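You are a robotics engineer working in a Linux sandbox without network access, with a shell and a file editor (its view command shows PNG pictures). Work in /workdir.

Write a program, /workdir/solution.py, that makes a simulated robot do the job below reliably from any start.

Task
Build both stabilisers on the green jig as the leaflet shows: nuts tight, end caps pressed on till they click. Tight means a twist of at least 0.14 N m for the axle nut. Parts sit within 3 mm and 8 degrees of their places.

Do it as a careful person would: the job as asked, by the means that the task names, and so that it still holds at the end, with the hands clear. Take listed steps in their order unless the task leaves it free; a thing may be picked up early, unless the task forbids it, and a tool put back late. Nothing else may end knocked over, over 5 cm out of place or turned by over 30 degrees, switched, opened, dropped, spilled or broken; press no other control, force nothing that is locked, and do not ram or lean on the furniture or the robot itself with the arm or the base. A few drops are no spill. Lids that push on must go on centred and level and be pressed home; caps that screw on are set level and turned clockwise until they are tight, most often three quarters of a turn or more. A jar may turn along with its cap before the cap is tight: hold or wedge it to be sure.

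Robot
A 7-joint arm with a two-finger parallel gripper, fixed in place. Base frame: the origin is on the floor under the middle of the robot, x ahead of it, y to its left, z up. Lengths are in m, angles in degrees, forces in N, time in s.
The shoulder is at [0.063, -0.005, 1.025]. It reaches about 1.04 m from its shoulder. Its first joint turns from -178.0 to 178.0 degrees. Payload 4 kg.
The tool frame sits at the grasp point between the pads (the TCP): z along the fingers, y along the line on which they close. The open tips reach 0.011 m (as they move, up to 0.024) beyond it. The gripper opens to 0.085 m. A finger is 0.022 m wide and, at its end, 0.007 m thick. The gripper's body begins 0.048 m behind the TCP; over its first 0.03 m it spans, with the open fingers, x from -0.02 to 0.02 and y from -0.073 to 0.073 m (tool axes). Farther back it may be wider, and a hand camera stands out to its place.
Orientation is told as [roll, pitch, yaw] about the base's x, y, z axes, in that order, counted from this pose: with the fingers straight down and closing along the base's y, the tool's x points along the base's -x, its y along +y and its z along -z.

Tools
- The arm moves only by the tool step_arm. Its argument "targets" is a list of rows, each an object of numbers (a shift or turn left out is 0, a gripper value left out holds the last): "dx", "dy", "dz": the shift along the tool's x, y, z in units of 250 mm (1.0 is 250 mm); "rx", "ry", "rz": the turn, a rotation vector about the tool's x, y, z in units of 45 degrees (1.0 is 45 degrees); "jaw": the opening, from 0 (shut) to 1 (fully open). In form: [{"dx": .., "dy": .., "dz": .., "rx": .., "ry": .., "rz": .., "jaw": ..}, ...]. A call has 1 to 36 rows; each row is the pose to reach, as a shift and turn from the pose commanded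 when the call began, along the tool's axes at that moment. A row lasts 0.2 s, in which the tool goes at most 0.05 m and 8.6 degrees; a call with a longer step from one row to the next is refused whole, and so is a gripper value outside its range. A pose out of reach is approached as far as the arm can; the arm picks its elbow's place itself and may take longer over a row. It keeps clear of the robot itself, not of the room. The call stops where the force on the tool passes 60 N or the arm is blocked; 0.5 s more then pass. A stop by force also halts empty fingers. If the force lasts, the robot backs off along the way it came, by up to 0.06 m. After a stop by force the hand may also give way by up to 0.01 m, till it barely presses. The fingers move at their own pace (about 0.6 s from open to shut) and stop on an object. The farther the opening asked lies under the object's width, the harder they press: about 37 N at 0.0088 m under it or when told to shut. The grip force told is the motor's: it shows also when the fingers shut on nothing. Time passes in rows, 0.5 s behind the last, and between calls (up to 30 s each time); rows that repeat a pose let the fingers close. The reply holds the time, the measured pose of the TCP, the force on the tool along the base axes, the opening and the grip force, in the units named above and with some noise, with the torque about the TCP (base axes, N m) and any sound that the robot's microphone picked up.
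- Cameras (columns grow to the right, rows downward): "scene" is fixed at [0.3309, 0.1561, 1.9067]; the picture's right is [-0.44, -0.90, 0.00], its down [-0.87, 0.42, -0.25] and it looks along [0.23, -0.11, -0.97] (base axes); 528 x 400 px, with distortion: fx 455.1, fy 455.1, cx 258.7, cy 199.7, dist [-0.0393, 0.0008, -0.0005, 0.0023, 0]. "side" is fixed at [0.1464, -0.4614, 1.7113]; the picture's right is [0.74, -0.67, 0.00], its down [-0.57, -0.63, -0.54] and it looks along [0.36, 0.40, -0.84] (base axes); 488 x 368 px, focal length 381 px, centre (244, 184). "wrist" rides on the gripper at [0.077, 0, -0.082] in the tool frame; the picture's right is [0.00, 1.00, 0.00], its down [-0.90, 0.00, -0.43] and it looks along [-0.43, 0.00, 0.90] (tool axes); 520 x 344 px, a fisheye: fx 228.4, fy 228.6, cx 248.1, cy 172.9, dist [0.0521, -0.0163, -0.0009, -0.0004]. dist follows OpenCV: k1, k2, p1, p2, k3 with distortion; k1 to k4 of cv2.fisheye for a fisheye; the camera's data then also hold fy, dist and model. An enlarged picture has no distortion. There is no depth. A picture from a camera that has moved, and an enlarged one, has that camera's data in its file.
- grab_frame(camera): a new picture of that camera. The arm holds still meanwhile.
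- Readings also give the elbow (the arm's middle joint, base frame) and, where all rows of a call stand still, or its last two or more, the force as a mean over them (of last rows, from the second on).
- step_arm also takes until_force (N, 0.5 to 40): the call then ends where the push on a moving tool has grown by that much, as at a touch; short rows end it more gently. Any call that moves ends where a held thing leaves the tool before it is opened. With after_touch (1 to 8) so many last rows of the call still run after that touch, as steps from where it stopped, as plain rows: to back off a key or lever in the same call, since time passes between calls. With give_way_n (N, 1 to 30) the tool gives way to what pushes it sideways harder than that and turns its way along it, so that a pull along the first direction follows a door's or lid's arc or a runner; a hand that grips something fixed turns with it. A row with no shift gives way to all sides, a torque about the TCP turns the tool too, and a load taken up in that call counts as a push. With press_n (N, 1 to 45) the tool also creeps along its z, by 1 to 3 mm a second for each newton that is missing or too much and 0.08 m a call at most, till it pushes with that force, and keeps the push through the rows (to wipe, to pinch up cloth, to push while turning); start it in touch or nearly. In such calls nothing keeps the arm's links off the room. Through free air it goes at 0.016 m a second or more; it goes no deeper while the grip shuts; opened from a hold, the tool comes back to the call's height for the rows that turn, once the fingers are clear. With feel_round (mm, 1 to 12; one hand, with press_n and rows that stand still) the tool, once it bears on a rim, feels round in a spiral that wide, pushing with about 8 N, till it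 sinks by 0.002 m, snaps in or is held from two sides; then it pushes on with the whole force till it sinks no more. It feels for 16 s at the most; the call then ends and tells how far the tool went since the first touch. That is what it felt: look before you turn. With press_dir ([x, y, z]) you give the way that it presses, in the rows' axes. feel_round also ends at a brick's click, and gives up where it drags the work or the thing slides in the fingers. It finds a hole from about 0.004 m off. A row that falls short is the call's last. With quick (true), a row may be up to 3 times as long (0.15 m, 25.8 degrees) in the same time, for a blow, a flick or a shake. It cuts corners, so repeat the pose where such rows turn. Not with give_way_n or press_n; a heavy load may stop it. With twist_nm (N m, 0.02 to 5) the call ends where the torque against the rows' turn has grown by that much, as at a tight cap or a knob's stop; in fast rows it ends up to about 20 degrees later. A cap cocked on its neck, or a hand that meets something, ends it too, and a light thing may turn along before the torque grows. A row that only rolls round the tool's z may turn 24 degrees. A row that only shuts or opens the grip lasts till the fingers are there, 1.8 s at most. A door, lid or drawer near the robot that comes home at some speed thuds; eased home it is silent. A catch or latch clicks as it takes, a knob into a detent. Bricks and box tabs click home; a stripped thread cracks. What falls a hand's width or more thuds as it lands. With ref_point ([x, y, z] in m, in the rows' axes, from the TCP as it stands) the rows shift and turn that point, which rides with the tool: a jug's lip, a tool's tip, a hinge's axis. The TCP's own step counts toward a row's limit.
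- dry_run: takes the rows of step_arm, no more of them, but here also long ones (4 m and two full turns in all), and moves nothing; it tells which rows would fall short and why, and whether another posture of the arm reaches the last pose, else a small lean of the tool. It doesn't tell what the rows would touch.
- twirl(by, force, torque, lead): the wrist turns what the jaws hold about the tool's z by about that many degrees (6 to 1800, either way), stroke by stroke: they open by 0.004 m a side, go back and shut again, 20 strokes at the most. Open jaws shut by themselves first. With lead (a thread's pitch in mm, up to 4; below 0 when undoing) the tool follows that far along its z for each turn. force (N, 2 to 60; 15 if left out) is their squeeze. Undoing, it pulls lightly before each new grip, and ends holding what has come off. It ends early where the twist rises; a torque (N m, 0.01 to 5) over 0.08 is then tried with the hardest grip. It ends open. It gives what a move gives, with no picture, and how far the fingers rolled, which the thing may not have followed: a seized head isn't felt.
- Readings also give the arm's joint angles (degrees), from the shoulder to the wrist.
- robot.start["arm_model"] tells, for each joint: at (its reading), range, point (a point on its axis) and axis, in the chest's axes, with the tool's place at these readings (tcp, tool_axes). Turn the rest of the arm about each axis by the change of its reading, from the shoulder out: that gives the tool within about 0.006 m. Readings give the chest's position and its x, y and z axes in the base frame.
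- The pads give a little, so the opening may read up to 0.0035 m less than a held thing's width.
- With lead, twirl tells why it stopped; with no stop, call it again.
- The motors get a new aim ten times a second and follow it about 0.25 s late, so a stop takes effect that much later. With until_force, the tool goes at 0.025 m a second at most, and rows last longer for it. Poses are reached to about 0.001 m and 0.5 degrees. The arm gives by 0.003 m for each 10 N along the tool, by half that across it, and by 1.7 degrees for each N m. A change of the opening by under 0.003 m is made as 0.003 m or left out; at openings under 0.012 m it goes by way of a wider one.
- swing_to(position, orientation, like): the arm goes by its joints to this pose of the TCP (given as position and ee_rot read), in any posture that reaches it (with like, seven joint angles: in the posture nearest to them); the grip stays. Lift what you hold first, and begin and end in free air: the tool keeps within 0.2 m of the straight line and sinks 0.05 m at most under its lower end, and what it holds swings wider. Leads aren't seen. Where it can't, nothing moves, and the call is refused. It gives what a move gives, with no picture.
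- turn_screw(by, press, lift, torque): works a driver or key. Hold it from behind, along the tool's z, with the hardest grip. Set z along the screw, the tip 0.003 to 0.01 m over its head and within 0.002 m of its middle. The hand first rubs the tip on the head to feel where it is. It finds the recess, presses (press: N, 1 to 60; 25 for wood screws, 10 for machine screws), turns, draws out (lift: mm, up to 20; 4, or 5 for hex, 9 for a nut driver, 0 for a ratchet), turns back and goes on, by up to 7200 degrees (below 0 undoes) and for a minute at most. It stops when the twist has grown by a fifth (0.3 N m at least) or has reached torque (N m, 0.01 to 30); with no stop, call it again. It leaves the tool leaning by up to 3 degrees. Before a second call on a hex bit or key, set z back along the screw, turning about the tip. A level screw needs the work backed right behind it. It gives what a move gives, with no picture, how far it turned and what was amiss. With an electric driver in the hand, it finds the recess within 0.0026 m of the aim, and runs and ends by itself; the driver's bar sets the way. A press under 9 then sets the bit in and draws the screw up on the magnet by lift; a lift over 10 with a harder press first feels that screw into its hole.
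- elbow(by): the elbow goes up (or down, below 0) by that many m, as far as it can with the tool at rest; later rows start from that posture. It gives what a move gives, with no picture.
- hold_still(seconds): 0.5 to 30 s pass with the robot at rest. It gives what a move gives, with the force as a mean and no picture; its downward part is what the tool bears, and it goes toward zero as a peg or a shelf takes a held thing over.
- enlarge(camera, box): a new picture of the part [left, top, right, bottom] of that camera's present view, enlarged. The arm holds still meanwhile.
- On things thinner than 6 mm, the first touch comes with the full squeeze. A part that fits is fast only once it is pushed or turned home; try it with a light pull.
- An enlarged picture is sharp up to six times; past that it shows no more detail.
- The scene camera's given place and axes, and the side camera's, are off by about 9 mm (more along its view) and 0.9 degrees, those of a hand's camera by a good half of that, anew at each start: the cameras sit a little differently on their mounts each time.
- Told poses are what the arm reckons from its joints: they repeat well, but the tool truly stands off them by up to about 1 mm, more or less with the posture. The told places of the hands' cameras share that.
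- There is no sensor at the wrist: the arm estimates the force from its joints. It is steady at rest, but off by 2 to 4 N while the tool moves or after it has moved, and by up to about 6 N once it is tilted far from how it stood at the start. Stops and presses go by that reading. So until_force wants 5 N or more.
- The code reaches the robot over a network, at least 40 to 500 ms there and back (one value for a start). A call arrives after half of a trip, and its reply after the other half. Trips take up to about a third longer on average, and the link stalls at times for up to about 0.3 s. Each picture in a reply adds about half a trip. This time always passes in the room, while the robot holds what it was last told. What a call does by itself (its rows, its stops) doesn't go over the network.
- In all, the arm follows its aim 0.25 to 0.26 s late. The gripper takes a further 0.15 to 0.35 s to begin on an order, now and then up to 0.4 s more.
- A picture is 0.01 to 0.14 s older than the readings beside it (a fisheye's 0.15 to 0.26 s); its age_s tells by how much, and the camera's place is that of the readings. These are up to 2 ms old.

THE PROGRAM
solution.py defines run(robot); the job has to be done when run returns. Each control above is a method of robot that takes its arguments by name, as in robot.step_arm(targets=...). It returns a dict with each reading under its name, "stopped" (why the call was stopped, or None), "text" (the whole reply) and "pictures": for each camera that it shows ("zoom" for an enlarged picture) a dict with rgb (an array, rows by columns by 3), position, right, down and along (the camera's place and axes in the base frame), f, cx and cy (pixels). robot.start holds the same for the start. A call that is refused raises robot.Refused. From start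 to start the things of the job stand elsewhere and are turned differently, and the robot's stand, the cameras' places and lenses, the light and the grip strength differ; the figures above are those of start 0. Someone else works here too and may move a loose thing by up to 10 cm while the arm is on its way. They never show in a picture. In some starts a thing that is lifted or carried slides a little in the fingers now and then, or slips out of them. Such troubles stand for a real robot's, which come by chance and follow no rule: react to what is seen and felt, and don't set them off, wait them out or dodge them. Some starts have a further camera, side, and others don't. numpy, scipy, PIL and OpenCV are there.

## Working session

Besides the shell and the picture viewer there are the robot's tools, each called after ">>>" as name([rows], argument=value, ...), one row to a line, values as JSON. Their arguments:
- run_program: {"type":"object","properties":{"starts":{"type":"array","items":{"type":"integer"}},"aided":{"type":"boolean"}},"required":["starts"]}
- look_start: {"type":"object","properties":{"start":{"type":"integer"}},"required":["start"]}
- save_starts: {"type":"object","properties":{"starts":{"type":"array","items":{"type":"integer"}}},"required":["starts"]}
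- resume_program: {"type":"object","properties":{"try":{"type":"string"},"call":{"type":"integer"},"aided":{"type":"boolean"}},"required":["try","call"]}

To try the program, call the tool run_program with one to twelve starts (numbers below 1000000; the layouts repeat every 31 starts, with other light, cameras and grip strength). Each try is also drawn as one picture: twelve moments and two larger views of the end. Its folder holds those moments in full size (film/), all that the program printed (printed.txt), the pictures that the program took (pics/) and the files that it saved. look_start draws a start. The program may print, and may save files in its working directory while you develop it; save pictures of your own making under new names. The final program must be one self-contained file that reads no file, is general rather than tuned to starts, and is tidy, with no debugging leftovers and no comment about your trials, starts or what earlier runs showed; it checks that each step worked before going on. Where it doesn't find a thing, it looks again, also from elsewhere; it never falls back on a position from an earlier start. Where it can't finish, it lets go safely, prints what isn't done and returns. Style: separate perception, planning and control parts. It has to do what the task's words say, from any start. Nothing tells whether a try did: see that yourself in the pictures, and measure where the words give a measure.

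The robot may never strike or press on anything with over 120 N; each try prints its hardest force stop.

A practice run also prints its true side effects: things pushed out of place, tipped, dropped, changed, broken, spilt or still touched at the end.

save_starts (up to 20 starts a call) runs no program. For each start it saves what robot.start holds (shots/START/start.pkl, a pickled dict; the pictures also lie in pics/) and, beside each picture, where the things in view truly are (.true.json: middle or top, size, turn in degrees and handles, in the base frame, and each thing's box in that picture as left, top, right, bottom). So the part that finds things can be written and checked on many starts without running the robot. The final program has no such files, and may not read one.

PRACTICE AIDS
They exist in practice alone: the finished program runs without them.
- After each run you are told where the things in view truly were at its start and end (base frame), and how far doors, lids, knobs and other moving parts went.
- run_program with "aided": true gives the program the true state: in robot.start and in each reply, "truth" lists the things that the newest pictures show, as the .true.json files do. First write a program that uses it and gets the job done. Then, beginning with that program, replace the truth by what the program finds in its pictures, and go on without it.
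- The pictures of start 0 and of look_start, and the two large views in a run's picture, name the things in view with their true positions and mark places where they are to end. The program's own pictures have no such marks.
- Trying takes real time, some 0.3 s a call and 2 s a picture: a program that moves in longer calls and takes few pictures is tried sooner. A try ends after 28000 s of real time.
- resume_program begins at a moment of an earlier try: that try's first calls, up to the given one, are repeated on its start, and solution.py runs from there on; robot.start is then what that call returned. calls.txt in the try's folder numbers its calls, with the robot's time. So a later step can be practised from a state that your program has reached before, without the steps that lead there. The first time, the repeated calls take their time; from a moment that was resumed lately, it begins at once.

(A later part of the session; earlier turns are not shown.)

View /workdir/tmp/a.png

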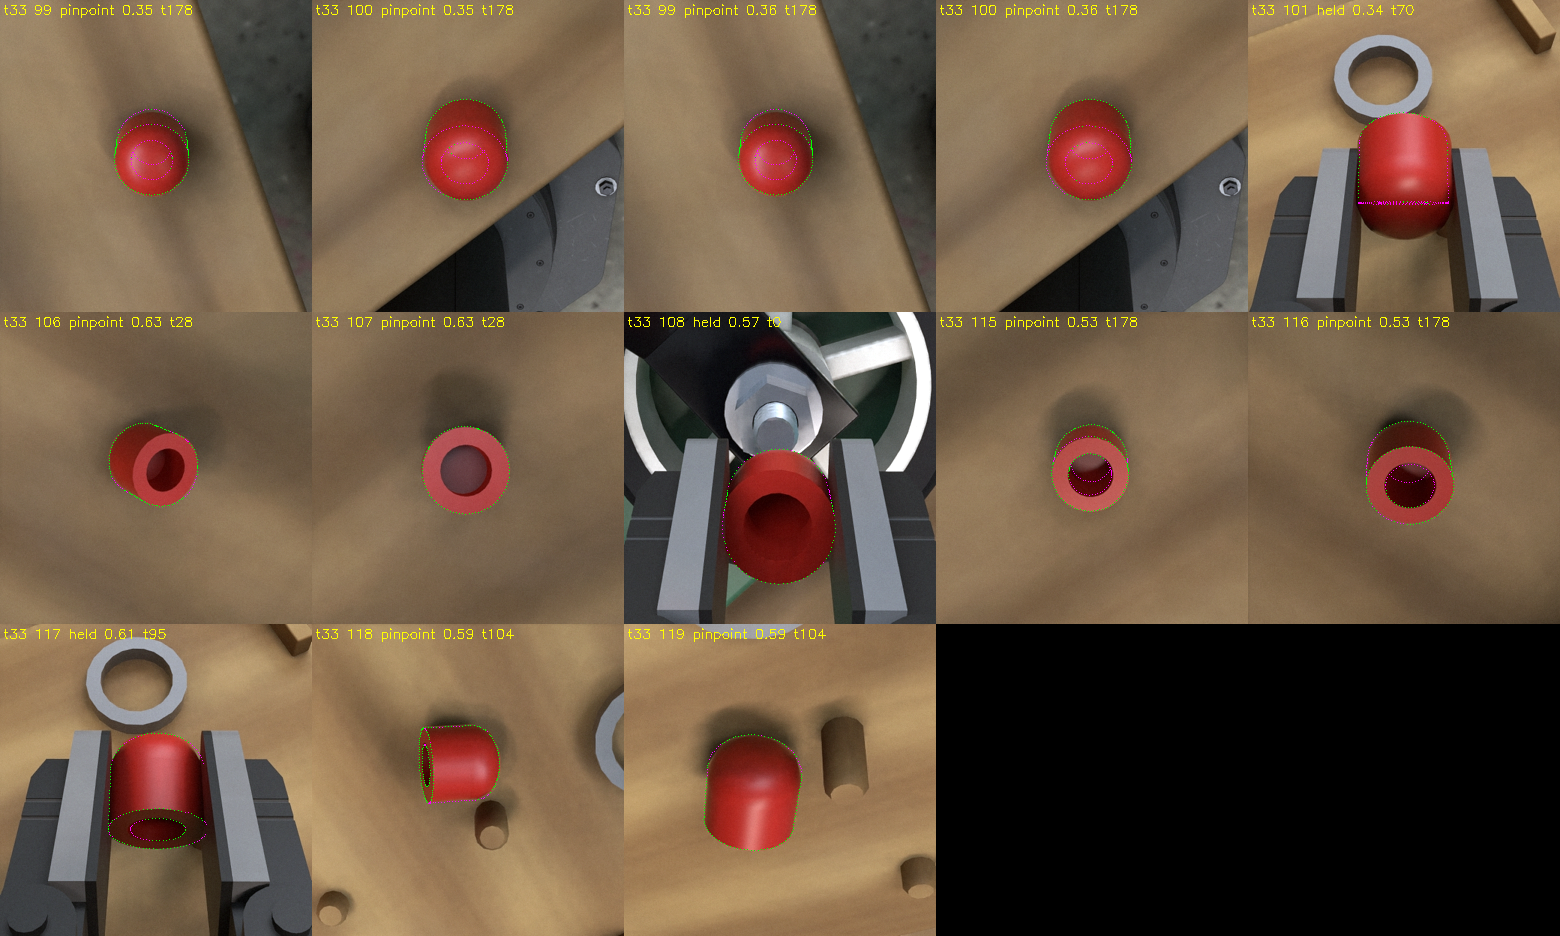

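```bash
cd /workdir && wc -l src/* && cat src/00_head.py src/10_geometry.py src/20_models.py
```

```text
   19 src/00_head.py
  224 src/10_geometry.py
  134 src/20_models.py
  222 src/30_fit.py
   54 src/40_scene.py
   31 src/42_calibrate.py
  251 src/44_find.py
  337 src/50_plan.py
  143 src/60_arm.py
  138 src/65_cell.py
  312 src/70_job.py
 1865 total
"""Builds the two stabilisers on the green jig, in the order of the leaflet.

Lengths are in mm and angles in degrees; poses are 4 x 4 matrices. The file has five
parts: geometry and part models, perception, planning, control, and the job itself.
"""
import contextlib
import functools
import itertools
import operator
from collections import Counter
from dataclasses import dataclass

import cv2
import numpy as np
from scipy import ndimage
from scipy.optimize import least_squares
from scipy.spatial.distance import cdist
from scipy.spatial.transform import Rotation


# ======================================================================================
# Geometry
# ======================================================================================

UP = np.array([0.0, 0.0, 1.0])
LEVEL = np.eye(3)[:2]
inverse = np.linalg.inv
norm = np.linalg.norm
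first = operator.itemgetter(0)


def frame(axes, place):
    pose = np.eye(4)
    pose[:3, :3], pose[:3, 3] = axes, place
    return pose


def shift(x=0.0, y=0.0, z=0.0):
    return frame(np.eye(3), (x, y, z))


def turn(axis, degrees):
    i, j = {"x": (1, 2), "y": (2, 0), "z": (0, 1)}[axis]
    c, s = np.cos(np.radians(degrees)), np.sin(np.radians(degrees))
    pose = np.eye(4)
    pose[i, i], pose[i, j], pose[j, i], pose[j, j] = c, -s, s, c
    return pose


def small_motion(values):
    """The pose for a shift (three values) and a rotation vector (three values)."""
    return frame(Rotation.from_rotvec(values[3:], degrees=True).as_matrix(), values[:3])


def motion_values(pose):
    return np.r_[pose[:3, 3], Rotation.from_matrix(pose[:3, :3]).as_rotvec(degrees=True)]


def placed(pose, points):
    return np.asarray(points, float) @ pose[:3, :3].T + pose[:3, 3]


def unit(vectors):
    return vectors / np.maximum(norm(vectors, axis=-1, keepdims=True), 1e-9)


def heading(vector):
    return np.degrees(np.arctan2(vector[1], vector[0]))


def wrapped(angle, period=360.0):
    return (angle + period / 2) % period - period / 2


def angle_between(a, b):
    return np.degrees(np.arccos(np.clip(unit(a) @ unit(b), -1, 1)))


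def tilt_of(pose):
    return angle_between(pose[:3, 2], UP)


def swing(a, b):
    """The shortest rotation that takes direction a to direction b."""
    return Rotation.from_rotvec(unit(np.cross(a, b)) * angle_between(a, b), degrees=True).as_matrix()


def levelled(pose):
    return frame(swing(pose[:3, 2], UP) @ pose[:3, :3], pose[:3, 3])


def raised(pose, height):
    return shift(z=height) @ pose


def along(a, b, step):
    """Evenly spaced points between a and b."""
    a, b = np.asarray(a, float), np.asarray(b, float)
    count = max(1, int(round(norm(b - a) / step)))
    return a + (b - a) * ((np.arange(count) + 0.5) / count)[:, None]


class Round:
    """A body of revolution about z with a convex section: (radius, height) pairs from below."""

    def __init__(self, *profile, bore=0.0, at=np.eye(4)):
        self.at, self.back = at, inverse(at)
        self.starts = np.array([(bore, profile[0][1]), *profile, (bore, profile[-1][1])], float)
        self.ends = np.roll(self.starts, -1, 0)
        if not bore:
            self.starts, self.ends = self.starts[:-1], self.ends[:-1]
        self.normals = unit(self.ends - self.starts) @ [[0, -1], [1, 0]]
        self.offsets = (self.normals * self.ends).sum(1)

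    def distance(self, points, overshoot=0.0):
        local = placed(self.back, points)
        radius, height = np.hypot(local[..., 0], local[..., 1]), local[..., 2]
        return np.max([radius * n[0] + height * n[1] - offset - overshoot * abs(n[1])
                       for n, offset in zip(self.normals, self.offsets)], axis=0)

    def _ring(self, radius, height, step):
        angles = np.linspace(0, 2 * np.pi, 4 * int(np.pi * radius / step / 2 + 1), endpoint=False)
        outward = np.c_[np.cos(angles), np.sin(angles), np.zeros(len(angles))]
        return radius * outward + height * UP, outward

    def edges(self, eye, step):
        """Points and tangents of the creases, and of the outline as seen from the eye."""
        eye = placed(self.back, eye)
        points, tangents = [], []
        for corner, below, above in zip(self.ends, self.normals, np.roll(self.normals, -1, 0)):
            ring, outward = self._ring(*corner, step)
            facing = [((eye - ring) * (n[0] * outward + n[1] * UP)).sum(1) > 0 for n in (below, above)]
            drawn = ((facing[0] != facing[1]) | (below @ above < 0.85)) & (corner[0] > 0)
            points.append(ring[drawn])
            tangents.append(np.cross(UP, outward[drawn]))
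        for a, b, n, offset in zip(self.starts, self.ends, self.normals, self.offsets):
            cosine = (offset - n[1] * eye[2]) / (n[0] * np.hypot(*eye[:2]) + 1e-9)
            for side in (-1, 1) if abs(cosine) < 1 else ():
                angle = np.arctan2(eye[1], eye[0]) + side * np.arccos(cosine)
                plane = np.array([[np.cos(angle), np.sin(angle), 0], UP])
                points.append(along(a, b, step) @ plane)
                tangents.append(np.tile(unit(b - a) @ plane, (len(points[-1]), 1)))
        return placed(self.at, np.vstack(points)), np.vstack(tangents) @ self.at[:3, :3].T

    def skin(self, step):
        """Points and normals spread over the surface."""
        points, normals = [], []
        for a, b, n in zip(self.starts, self.ends, self.normals):
            for radius, height in along(a, b, step):
                ring, outward = self._ring(radius, height, step)
                points.append(ring)
                normals.append(n[0] * outward + n[1] * UP)
        return placed(self.at, np.vstack(points)), np.vstack(normals) @ self.at[:3, :3].T


class Prism:
    """A convex polygon (corners anticlockwise) drawn out along z from low to high."""

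    def __init__(self, corners, low, high, at=np.eye(4)):
        corners = np.array(corners, float)
        self.foot, self.top = (placed(at, np.c_[corners, np.full(len(corners), z)]) for z in (low, high))
        axis = at[:3, 2]
        walls = unit(np.cross(np.roll(self.foot, -1, 0) - self.foot, axis))
        self.normals = np.vstack([walls, -axis, axis])
        self.offsets = (self.normals * np.vstack([self.foot, self.foot[0], self.top[0]])).sum(1)
        self.is_end = np.r_[np.zeros(len(walls)), 1, 1]

    def distance(self, points, overshoot=0.0):
        return (self.normals @ points.T - (self.offsets + overshoot * self.is_end)[:, None]).max(0)

    def edges(self, eye, step):
        lines = [*zip(self.foot, np.roll(self.foot, -1, 0)), *zip(self.top, np.roll(self.top, -1, 0)),
                 *zip(self.foot, self.top)]
        points = [along(a, b, step) for a, b in lines]
        tangents = [np.tile(unit(b - a), (len(p), 1)) for (a, b), p in zip(lines, points)]
        return np.vstack(points), np.vstack(tangents)

    def skin(self, step):
        following = np.roll(np.arange(len(self.foot)), -1)
        faces = [np.array([self.foot[i], self.foot[j], self.top[j], self.top[i]]) for i, j in enumerate(following)]
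        points, normals = [], []
        for face, normal in zip([*faces, self.foot, self.top], self.normals):
            side = unit(face[1] - face[0])
            axes = np.array([side, np.cross(normal, side)])
            flat = (face - face[0]) @ axes.T
            spans = [along([low], [high], step)[:, 0] for low, high in zip(flat.min(0), flat.max(0))]
            grid = face[0] + np.array(list(itertools.product(*spans))) @ axes
            points.append(grid[self.distance(grid) < 0.01])
            normals.append(np.tile(normal, (len(points[-1]), 1)))
        return np.vstack(points), np.vstack(normals)


def tube(radius, low, high, x=0.0, y=0.0, bore=0.0):
    return Round((radius, low), (radius, high), bore=bore, at=shift(x, y))


def box(xs, ys, zs, at=np.eye(4)):
    (x0, x1), (y0, y1) = sorted(xs), sorted(ys)
    return Prism([(x0, y0), (x1, y0), (x1, y1), (x0, y1)], *sorted(zs), at=at)


def hexagon(across_flats, low, high):
    """A hexagonal prism with two flats facing along x."""
    angles = np.radians(np.arange(30, 390, 60))
    return Prism(across_flats / np.sqrt(3) * np.c_[np.cos(angles), np.sin(angles)], low, high)


class Shape:
    """Solids joined together, less some holes."""

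    def __init__(self, solids, holes=(), step=1.0, spacing=1.8):
        self.solids, self.holes, self.step, self.spacing = list(solids), list(holes), step, spacing
        points, normals = map(np.vstack, zip(*(solid.skin(spacing) for solid in self.solids)))
        outside = (self.distance(points + 0.2 * normals) > 0.1) & (self.distance(points) < 0.05)
        self.points, self.normals = points[outside], normals[outside]
        rims = np.vstack([solid.edges(1e4 * UP, spacing)[0] for solid in self.solids])
        self.hull = np.vstack([self.points, rims])
        self.low, self.high = self.hull.min(0), self.hull.max(0)
        self.middle = (self.low + self.high) / 2
        self.radius = norm(self.hull - self.middle, axis=1).max()

    def distance(self, points):
        """Signed distance from the surface; beside corners it errs on the near side."""
        distance = np.min([solid.distance(points) for solid in self.solids], axis=0)
        for hole in self.holes:
            distance = np.maximum(distance, -hole.distance(points, overshoot=0.5))
        return distance

    def hides(self, points, eye):
        """Which of the points this shape hides from the eye."""
        rays = unit(eye - points) + 1e-12
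        crossings = (np.array([self.low - 0.1, self.high + 0.1])[..., None] - points.T) / rays.T
        enter, leave = np.maximum(crossings.min(0).max(0), 0), crossings.max(0).min(0)
        lengths = enter[:, None] + np.r_[0.4, 1:12:1.2, 12:2 * self.radius:min(2 * self.step, 3.5)]
        ray, sample = np.nonzero(lengths < leave[:, None])
        inside = self.distance(points[ray] + lengths[ray, sample, None] * rays[ray]) < -0.04
        return np.bincount(ray[inside], minlength=len(points)) > 0

    def visible_edges(self, eye, step):
        points, tangents = map(np.vstack, zip(*(body.edges(eye, step) for body in self.solids + self.holes)))
        seen = (np.abs(self.distance(points)) < 0.05) & ~self.hides(points, eye)
        return points[seen], tangents[seen]



# ======================================================================================
# Models of the parts, the jig, the kit boards and the hand
# ======================================================================================

SIDEWAYS = frame([[0, 0, 1], [1, 0, 0], [0, 1, 0]], (0, 0, 0))  # draws a (y, z) section out along x
POINTING_DOWN = turn("y", 180)
FULL_OPENING = 85.0

PLATE_HEIGHT = 22.0
SOCKET_HEIGHT = 7.5
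SOCKETS = [(-72.0, -48.0), (72.0, -48.0)]
STATION_NAMES = ["left", "right"]
POST_OFFSET = 130.0
POST_HEIGHT = 121.0
PIN_TOP = 134.0
BOARD_HEIGHT = 12.0
BOLT_LENGTH = 88.6
BRACKET_RISE = 60.3
THREAD_LEAD = 1.5
SNUG_TORQUE = 0.2  # N m
FINAL_TORQUE = 0.4  # N m; the wrist's estimate is rough, so this lies well above what counts as tight


@dataclass(eq=False)
class Kind:
    """A kind of part. Its frame has z along the bolt, from the face that goes down."""
    name: str
    shape: Shape
    colours: tuple
    width: float  # between the pads
    grip: tuple  # the ends (y, z) of the line that the pads should cover
    leans: tuple  # the least and the greatest lean of the hand with which it can be fitted
    period: int = 0  # the turn about z after which it looks the same; 0 if it is round
    reversible: bool = False

    @property
    def height(self):
        return self.shape.high[2]

    @property
    def steadiness(self):
        """The tilt from which it safely rocks back to standing."""
        return 0.45 * heading((self.height / 2, self.shape.high[0]))


def _wheel():
    rim = tube(44.9, 0, 24.6, bore=40.8)
    tyre = Round((52.9, 0), (57.5, 6.3), (57.5, 18.3), (52.9, 24.6), bore=44.9)
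    return Shape([tube(16, 0, 37, bore=7.5), rim, tyre], step=1.5)


def _bracket():
    start, foot, knee, end, rise, thickness, mitre = -16.1, 31.7, 93.3, 149.5, BRACKET_RISE, 3.9, 1.6
    under = [(start, 0), (foot, 0), (knee, rise), (end, rise)]
    over = [(y - mitre * (y in (foot, knee)), z + thickness) for y, z in under]
    lengths = [Prism([under[i], under[i + 1], over[i + 1], over[i]], -15, 15, SIDEWAYS) for i in range(3)]
    return Shape(lengths, [tube(5.6, 0, thickness), tube(5.9, rise, rise + thickness, y=POST_OFFSET)], step=1.5)


def _bolt():
    shank = Round((4.9, 8.6), (4.9, BOLT_LENGTH - 1), (4, BOLT_LENGTH))
    return Shape([hexagon(17, 0, 7.2), tube(11.5, 7.2, 8.6), shank])


def _cap():
    dome = [(9 * np.cos(angle), 12 + 6 * np.sin(angle)) for angle in np.radians(np.arange(0, 90, 14))]
    return Shape([Round((9, 0), *dome)], [tube(5, 0, 11)], step=0.7)


def _ring(radius, bore, height):
    return Shape([tube(radius, 0, height, bore=bore)], step=0.7)


STEEL = ("steel", "white")
BOLT = Kind("bolt", _bolt(), STEEL, 9.8, ((0, 33), (0, 61)), (0, 0), period=60)
BUSH = Kind("bush", _ring(6.95, 5.3, 38), ("brass",), 13.9, ((0, 18), (0, 38)), (-35, 10), reversible=True)
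WHEEL = Kind("wheel", _wheel(), STEEL + ("black",), 32.0, ((0, 24), (0, 37)), (-40, 10))
WASHER = Kind("washer", _ring(12, 5.4, 2.5), STEEL, 24.0, ((0, -3), (0, 5.5)), (-30, 10), reversible=True)
SPACER = Kind("spacer", _ring(9.5, 5.4, 12), ("blue",), 19.0, ((0, 2), (0, 12)), (-35, 10), reversible=True)
BRACKET = Kind("bracket", _bracket(), ("black", "steel"), 30.0, ((58, 28.5), (72, 42)), (-30, -10), period=360)
NUT = Kind("nut", Shape([hexagon(17.05, 0, 10)], [tube(5.25, 0, 10)], step=0.7), STEEL, 17.0,
           ((0, 2), (0, 10)), (-30, 10), period=60, reversible=True)
CAP = Kind("cap", _cap(), ("red",), 18.0, ((0, 3), (0, 12)), (-20, 10))

# The leaflet's steps, each with the height of the part's seat above the jig's plate.
STEPS = [(BOLT, 0.0), (BUSH, 8.6), (WHEEL, 8.6), (WASHER, 46.6), (SPACER, 49.1),
         (BRACKET, 61.1), (WASHER, 65.1), (NUT, 67.6), (CAP, 80.0)]

# The jig's frame lies in the middle of the plate's top, with y from the sockets to the posts.
SOCKET = Shape([tube(17, 0, SOCKET_HEIGHT)], [hexagon(17.75, 0, SOCKET_HEIGHT)])
JIG = Shape([box((-140, 140), (-100, 100), (-PLATE_HEIGHT, 0)),
             *(tube(17, 0, SOCKET_HEIGHT, x, y) for x, y in SOCKETS),
             *(tube(11, 0, POST_HEIGHT, x, y + POST_OFFSET) for x, y in SOCKETS),
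             *(tube(4.5, POST_HEIGHT, PIN_TOP, x, y + POST_OFFSET) for x, y in SOCKETS)], step=5)
BOLT_HEAD = Shape([hexagon(17, 0, 7.2), tube(11.8, 7.2, 8.6)])
BOLT_TIP = Shape([Round((4.9, -8), (4.9, -1), (4, 0))], step=0.4)


@functools.cache
def board_shape(side):
    """A kit board with its rests and pegs. The left one (side -1) mirrors the right one."""
    def block(x, y, half_x, half_y, height):
        return box((side * x - half_x, side * x + half_x), (y - half_y, y + half_y), (0, height))

    return Shape([box((-165, 165), (-80, 80), (-BOARD_HEIGHT, 0)), tube(14.3, 0, 6, side * 10, 45, bore=10.5),
                  *(tube(3.5, 0, 6, side * x, -50) for x in (-90, -40, 12)),
                  block(-40, 0, 2.8, 15, 9), block(-40, 50, 2.8, 15, 9),
                  block(-135, -45, 10, 12, 12), block(-135, 58, 10, 6, 72)], step=2.5)


def tip_reach(opening):
    """How far the finger tips stand beyond the TCP; they swing on 57 mm links."""
    return np.sqrt(57.15 ** 2 - (opening / 2 - 4.9) ** 2) - 32.8


@functools.cache
def finger_shape(narrow, wide):
    """The room, in the tool's frame, that the fingers sweep between two openings."""
    tip, inner, outer = tip_reach(narrow), narrow / 2, wide / 2
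    return Shape([solid for side in (-1, 1) for solid in (
        box((-11, 11), (side * inner, side * (outer + 7)), (tip - 38, tip)),
        box((-13.5, 13.5), (side * (inner + 7), side * (outer + 14.5)), (tip - 48, tip - 6.5)))], step=2, spacing=3)


@functools.cache
def hand_shape(opening):
    """The hand behind the fingers: knuckles, body and camera."""
    knuckle, back = opening / 2 + 30, tip_reach(opening) - 48
    section = [(-75, -90), (75, -90), (75, -60), (knuckle, back), (-knuckle, back), (-75, -60)]
    gap = box((-30, 30), (-opening / 2 - 12, opening / 2 + 12), (-48, 0))
    return Shape([Prism(section, -20, 20, SIDEWAYS), tube(45, -320, -72), box((-62, 112), (-22, 22), (-175, -72))],
                 [gap], step=4, spacing=8)
```

```bash
cd /workdir && cat src/30_fit.py src/40_scene.py
```

```text
# ======================================================================================
# Perception: fitting models to pictures
# ======================================================================================

class View:
    """An undistorted picture with the pose of its camera (x right, y down, z ahead)."""

    def __init__(self, rgb, pose, focal, centre, tool=None, screens=()):
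        self.rgb, self.pose, self.focal, self.centre = rgb, pose, focal, np.array(centre, float)
        self.tool = tool
        self.screens = list(screens)  # (shape, pose) of things that block the sight
        self.smooth = cv2.GaussianBlur(rgb.astype(np.float32), (0, 0), 0.9)
        self._fields = {}

    @property
    def eye(self):
        return self.pose[:3, 3]

    def project(self, points):
        local = (np.asarray(points, float) - self.eye) @ self.pose[:3, :3]
        return self.centre + self.focal * local[..., :2] / np.maximum(local[..., 2:], 1.0)

    def drawn(self, pose, points, tangents):
        """Pixels and normals of the edge points of a shape that has this pose."""
        pixels = self.project(placed(pose, points))
        ahead = unit(self.project(placed(pose, points + 0.1 * tangents)) - pixels)
        return pixels, ahead @ [[0, -1], [1, 0]]

    def rays(self, pixels):
        flat = (np.asarray(pixels, float) - self.centre) / self.focal
        return np.concatenate([flat, np.ones_like(flat[..., :1])], axis=-1) @ self.pose[:3, :3].T

    def on_plane(self, pixels, point, normal=UP):
        """Where the pixels' rays meet the plane through the point."""
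        rays = self.rays(pixels)
        return self.eye + rays * (((point - self.eye) @ normal) / (rays @ normal))[..., None]

    def shows(self, pixels, margin=3):
        return np.all((pixels >= margin) & (pixels <= np.array(self.rgb.shape[1::-1]) - 1 - margin), axis=-1)

    def pixel_size(self, point):
        return max((point - self.eye) @ self.pose[:3, 2], 1.0) / self.focal

    def blocked(self, points):
        hidden = np.zeros(len(points), bool)
        for shape, pose in self.screens:
            back = inverse(pose)
            hidden |= shape.hides(placed(back, points), placed(back, self.eye))
        return hidden

    def colours(self, pixels):
        pixels = pixels.astype(np.float32)
        return cv2.remap(self.smooth, pixels[..., 0], pixels[..., 1], cv2.INTER_LINEAR,
                         borderMode=cv2.BORDER_REPLICATE)

    def masks(self):
        """The pixels of each colour, judged mostly by the ratios of their channels."""
        red, green, blue = np.moveaxis(np.log(self.smooth + 8), -1, 0)
        redness, blueness, brightness = red - green, blue - green, self.smooth.mean(-1)
        grey = (np.abs(redness + 0.03) < 0.14) & (np.abs(blueness - 0.03) < 0.17)
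        return {"steel": grey & (brightness >= 60), "white": grey & (brightness >= 145),
                "wood": (np.abs(redness - 0.2) < 0.13) & (np.abs(blueness + 0.35) < 0.22),
                "black": (np.abs(blueness - 0.1) < 0.25) & (brightness < np.where(np.abs(redness) < 0.17, 60, 42)),
                "green": (redness < -0.15) & (blueness < -0.1),
                "blue": (blueness > 0.22) & (redness < 0.1) & (brightness > 25),
                "red": (redness > 0.4) & (blueness > -0.25 * redness) & (brightness > 25),
                "brass": (redness > 0.29) & (blueness < np.minimum(-0.3, -0.5 * redness))}

    def brush(self, size, point):
        """A square of pixels that is this wide at the point."""
        return np.ones((int(size / self.pixel_size(point)) | 1,) * 2, np.uint8)

    def silhouette(self, shape, pose):
        pixels = self.project(placed(pose, shape.hull))
        mask = np.zeros(self.rgb.shape[:2], np.uint8)
        mask[tuple(np.round(pixels[self.shows(pixels, 0)]).astype(int).T[::-1])] = 1
        if not mask.any():
            return mask
        return cv2.morphologyEx(mask, cv2.MORPH_CLOSE, self.brush(2 * shape.spacing, placed(pose, shape.middle)))

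    def edge_field(self, scale):
        """Edge directions of the picture shrunk by scale, as the cosine and sine of twice the
        normal's angle, each times a weight that nears one on every clear edge."""
        if scale not in self._fields:
            small = cv2.resize(self.rgb.astype(np.float32), None, fx=1 / scale, fy=1 / scale,
                               interpolation=cv2.INTER_AREA)
            small = cv2.GaussianBlur(small, (0, 0), 0.7)
            gx, gy = (cv2.Sobel(small, cv2.CV_32F, *order, scale=1 / 8) for order in ((1, 0), (0, 1)))
            xx, yy, xy = (gx * gx).sum(2), (gy * gy).sum(2), (gx * gy).sum(2)
            floor = 30 + 0.15 * cv2.dilate(xx + yy, np.ones((3, 3)))
            self._fields[scale] = np.dstack([xx - yy, 2 * xy]) / (xx + yy + floor)[..., None]
        return self._fields[scale]


def doubled(normals):
    """Unit normals in the form that the edge field has."""
    return np.c_[normals[:, 0] ** 2 - normals[:, 1] ** 2, 2 * normals.prod(1)].astype(np.float32)


class Outline:
    """The edges of a shape that a view should show."""

    def __init__(self, view, shape, pose, screened=True, step=None):
        step = step or shape.step
        points, tangents = shape.visible_edges(placed(inverse(pose), view.eye), step)
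        world = placed(pose, points)
        pixels = view.project(world)
        spread = pixels * view.pixel_size(placed(pose, shape.middle)) / step
        weights = 1 / np.maximum(1 - cdist(spread, spread) / 1.3, 0).sum(1)  # edges that coincide count once
        seen = view.shows(pixels) & ~view.blocked(world) if screened else slice(None)
        self.view, self.total = view, weights.sum()
        self.points, self.tangents, self.weights = points[seen], tangents[seen], weights[seen]

    def drawn(self, pose):
        return self.view.drawn(pose, self.points, self.tangents)

    def measure(self, pose, reach):
        """Look up to reach pixels to each side of every edge point for an edge of the picture.
        Gives the pixels found, the normals, how far off they lie and how clear they are."""
        pixels, normals = self.drawn(pose)
        steps = np.arange(-reach - 2, reach + 3)
        line = pixels[:, None] + steps[:, None] * normals[:, None]
        sideways = (normals @ [[0, -1], [1, 0]])[:, None]
        left, right = self.view.colours(line - sideways), self.view.colours(line + sideways)
        middle = (left + right + self.view.colours(line)) / 3
        across = norm(middle[:, 2:] - middle[:, :-2], axis=-1) / 2
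        lengthwise = norm(right - left, axis=-1)[:, 2:-2] / 2
        before, peak, after = across[:, :-2], across[:, 1:-1], across[:, 2:]
        clarity = np.clip((peak ** 2 - 6 * lengthwise ** 2) / (peak ** 2 + 9), 0, 1)
        clarity *= (peak >= before) & (peak >= after)
        merit = clarity * np.sqrt(peak) * np.exp(-(steps[2:-2] / reach) ** 2)
        best = np.arange(len(pixels)), merit.argmax(1)
        bend = np.minimum(before[best] - 2 * peak[best] + after[best], -1e-6)
        offsets = best[1] - reach + np.clip((before[best] - after[best]) / (2 * bend), -0.5, 0.5)
        return pixels + offsets[:, None] * normals, normals, offsets, clarity[best]


def support(outlines, pose):
    """The share of the outlines that the pictures bear out, with all directions counting alike."""
    borne, expected = np.zeros((2, 2)), 1e-3 * np.eye(2)
    for outline in (outline for outline in outlines if len(outline.points)):
        _, normals, offsets, clarity = outline.measure(pose, 3)
        borne += normals.T * outline.weights * clarity * np.exp(-(offsets / 1.8) ** 4) @ normals
        expected += normals.T * outline.weights @ normals * max(1, 0.35 * outline.total / outline.weights.sum())
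    return np.sqrt(max(np.linalg.det(borne), 0) / np.linalg.det(expected))


def slide(views, shape, pose, reach, grain, plane=LEVEL):
    """Slide the shape by up to reach, along the plane's two directions, to where its outline best
    matches the pictures at a coarseness of grain. Gives the match (at most one) and that pose."""
    steps = np.arange(-np.ceil(reach / grain), np.ceil(reach / grain) + 1) * grain
    offsets = np.stack(np.meshgrid(steps, steps), axis=-1).reshape(-1, 2) @ plane
    match, expected = np.zeros(len(offsets)), 1.0
    for view in views:
        outline = Outline(view, shape, pose, screened=False, step=max(shape.step, 1.5 * grain, shape.radius / 30))
        size = view.pixel_size(placed(pose, shape.middle))
        pixels, normals = outline.drawn(pose)
        expected += max(outline.weights[view.shows(pixels)].sum(), 0.5 * outline.total / len(views))
        near = view.shows(pixels, -reach / size)
        if not near.any():
            continue
        scale = max(1, int(round(grain / size)))
        local = ((placed(pose, outline.points[near]) - view.eye) @ view.pose[:3, :3]).astype(np.float32)
        moves = (offsets @ view.pose[:3, :3]).astype(np.float32)
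        x, y, z = (np.add.outer(moves[:, axis], local[:, axis]) for axis in range(3))
        zoom = np.float32(view.focal / scale) / np.maximum(z, 1)
        left, top = ((view.centre + 0.5) / scale - 0.5).astype(np.float32)
        field = cv2.remap(view.edge_field(scale), left + x * zoom, top + y * zoom, cv2.INTER_LINEAR)
        match += field.reshape(len(offsets), -1) @ (doubled(normals) * outline.weights[:, None])[near].astype(np.float32).ravel()
    return match.max() / expected, shift(*offsets[match.argmax()]) @ pose


def refine(views, shape, pose, slack, axes=np.eye(3), reach=1.2):
    """Fit the shape's pose to the edges in the views, from up to reach away. Slack tells how
    freely it may shift along and turn about the axes. Gives the share of its edges that the
    pictures bear out, and the pose."""
    pivot = frame(axes, placed(pose, shape.middle))
    rest, slack = inverse(pivot) @ pose, np.maximum(slack, 1e-4)
    size = np.mean([view.pixel_size(pivot[:3, 3]) for view in views])

    def posed(values):
        return pivot @ small_motion(values) @ rest

    values, outlines = np.zeros(6), []
    for count, share in enumerate((1, 1, 0.7, 0.5, 0.35, 0.25, 0, 0)):
        pixels = max(2, int(round(share * reach / size)))
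        if count % 3 == 0:
            outlines = [Outline(view, shape, posed(values)) for view in views]
            outlines = [outline for outline in outlines if len(outline.points) >= 8]
            if not outlines:
                return 0.0, pose
        current, nudged = posed(values), [posed(values + 0.01 * axis) for axis in np.eye(6)]
        rows, errors = [np.diag(1 / slack)], [-values / slack]
        for outline in outlines:
            _, normals, offsets, clarity = outline.measure(current, pixels)
            drawn = outline.view.project(np.array([placed(p, outline.points) for p in (current, *nudged)]))
            weights = np.sqrt(clarity * outline.weights) / (1 + (offsets / (0.6 * pixels)) ** 2) / (0.5 * pixels)
            rows.append(((drawn[1:] - drawn[0]) * normals).sum(-1).T / 0.01 * weights[:, None])
            errors.append(offsets * weights)
        values = values + np.linalg.lstsq(np.vstack(rows), np.concatenate(errors), rcond=None)[0]
    return support(outlines, posed(values)), posed(values)


def turned_to_head(views, pose, turns=range(-30, 30)):
    """The bolt's pose, turned to match the corners of its head that show beneath the flange."""
    def evidence(candidate):
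        total, count = 0.0, 5
        for view in views:
            eye = placed(inverse(candidate), view.eye)
            points, tangents = BOLT_HEAD.solids[0].edges(eye, 0.25)
            seen = ~BOLT_HEAD.hides(points, eye)
            pixels, normals = view.drawn(candidate, points[seen], tangents[seen])
            for step in (-1, 0, 1):
                at = (pixels + step * normals).T[::-1]
                field = [ndimage.map_coordinates(view.edge_field(1)[..., k], at, order=1) for k in (0, 1)]
                total += (np.transpose(field) * doubled(normals)).sum()
            count += len(pixels)
        return total / np.sqrt(count)

    return max((pose @ turn("z", angle) for angle in turns), key=evidence)


@dataclass(eq=False)
class Part:
    kind: Kind
    pose: np.ndarray
    score: float = 1.0
    failures: int = 0

    @property
    def middle(self):
        return placed(self.pose, self.kind.shape.middle)


@dataclass
class Station:
    """One of the jig's two places."""
    name: str
    socket: np.ndarray
    tip: np.ndarray  # the top of its bolt
    served: bool = False  # whether the next part has been brought, so that it may be on already

    def seat(self, height):
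        return raised(self.tip, height - BOLT_LENGTH)


class Scene:
    """What is known of the bench and the things on it."""

    def __init__(self):
        self.jig = None
        self.stations = []
        self.boards = []  # (shape, pose)
        self.spots = []  # where a part might be set down
        self.clutter = []  # where things lie that have no model
        self.loose = []
        self.fitted = []

    @property
    def bench(self):
        return self.jig[2, 3] - PLATE_HEIGHT

    def missing(self):
        """How many parts of each kind are not accounted for."""
        return Counter(kind for kind, _ in STEPS * len(SOCKETS)) - Counter(part.kind for part in self.loose + self.fitted)

    def ground(self):
        """The height map without any parts."""
        return self.terrain(*self.loose, *self.fitted)

    def terrain(self, *without):
        parts = [(part.kind.shape, part.pose) for part in self.loose + self.fitted if part not in without]
        bodies = [(JIG, self.jig)] + self.boards + parts
        return Terrain(self.jig, np.vstack([placed(pose, shape.hull) for shape, pose in bodies]))
```

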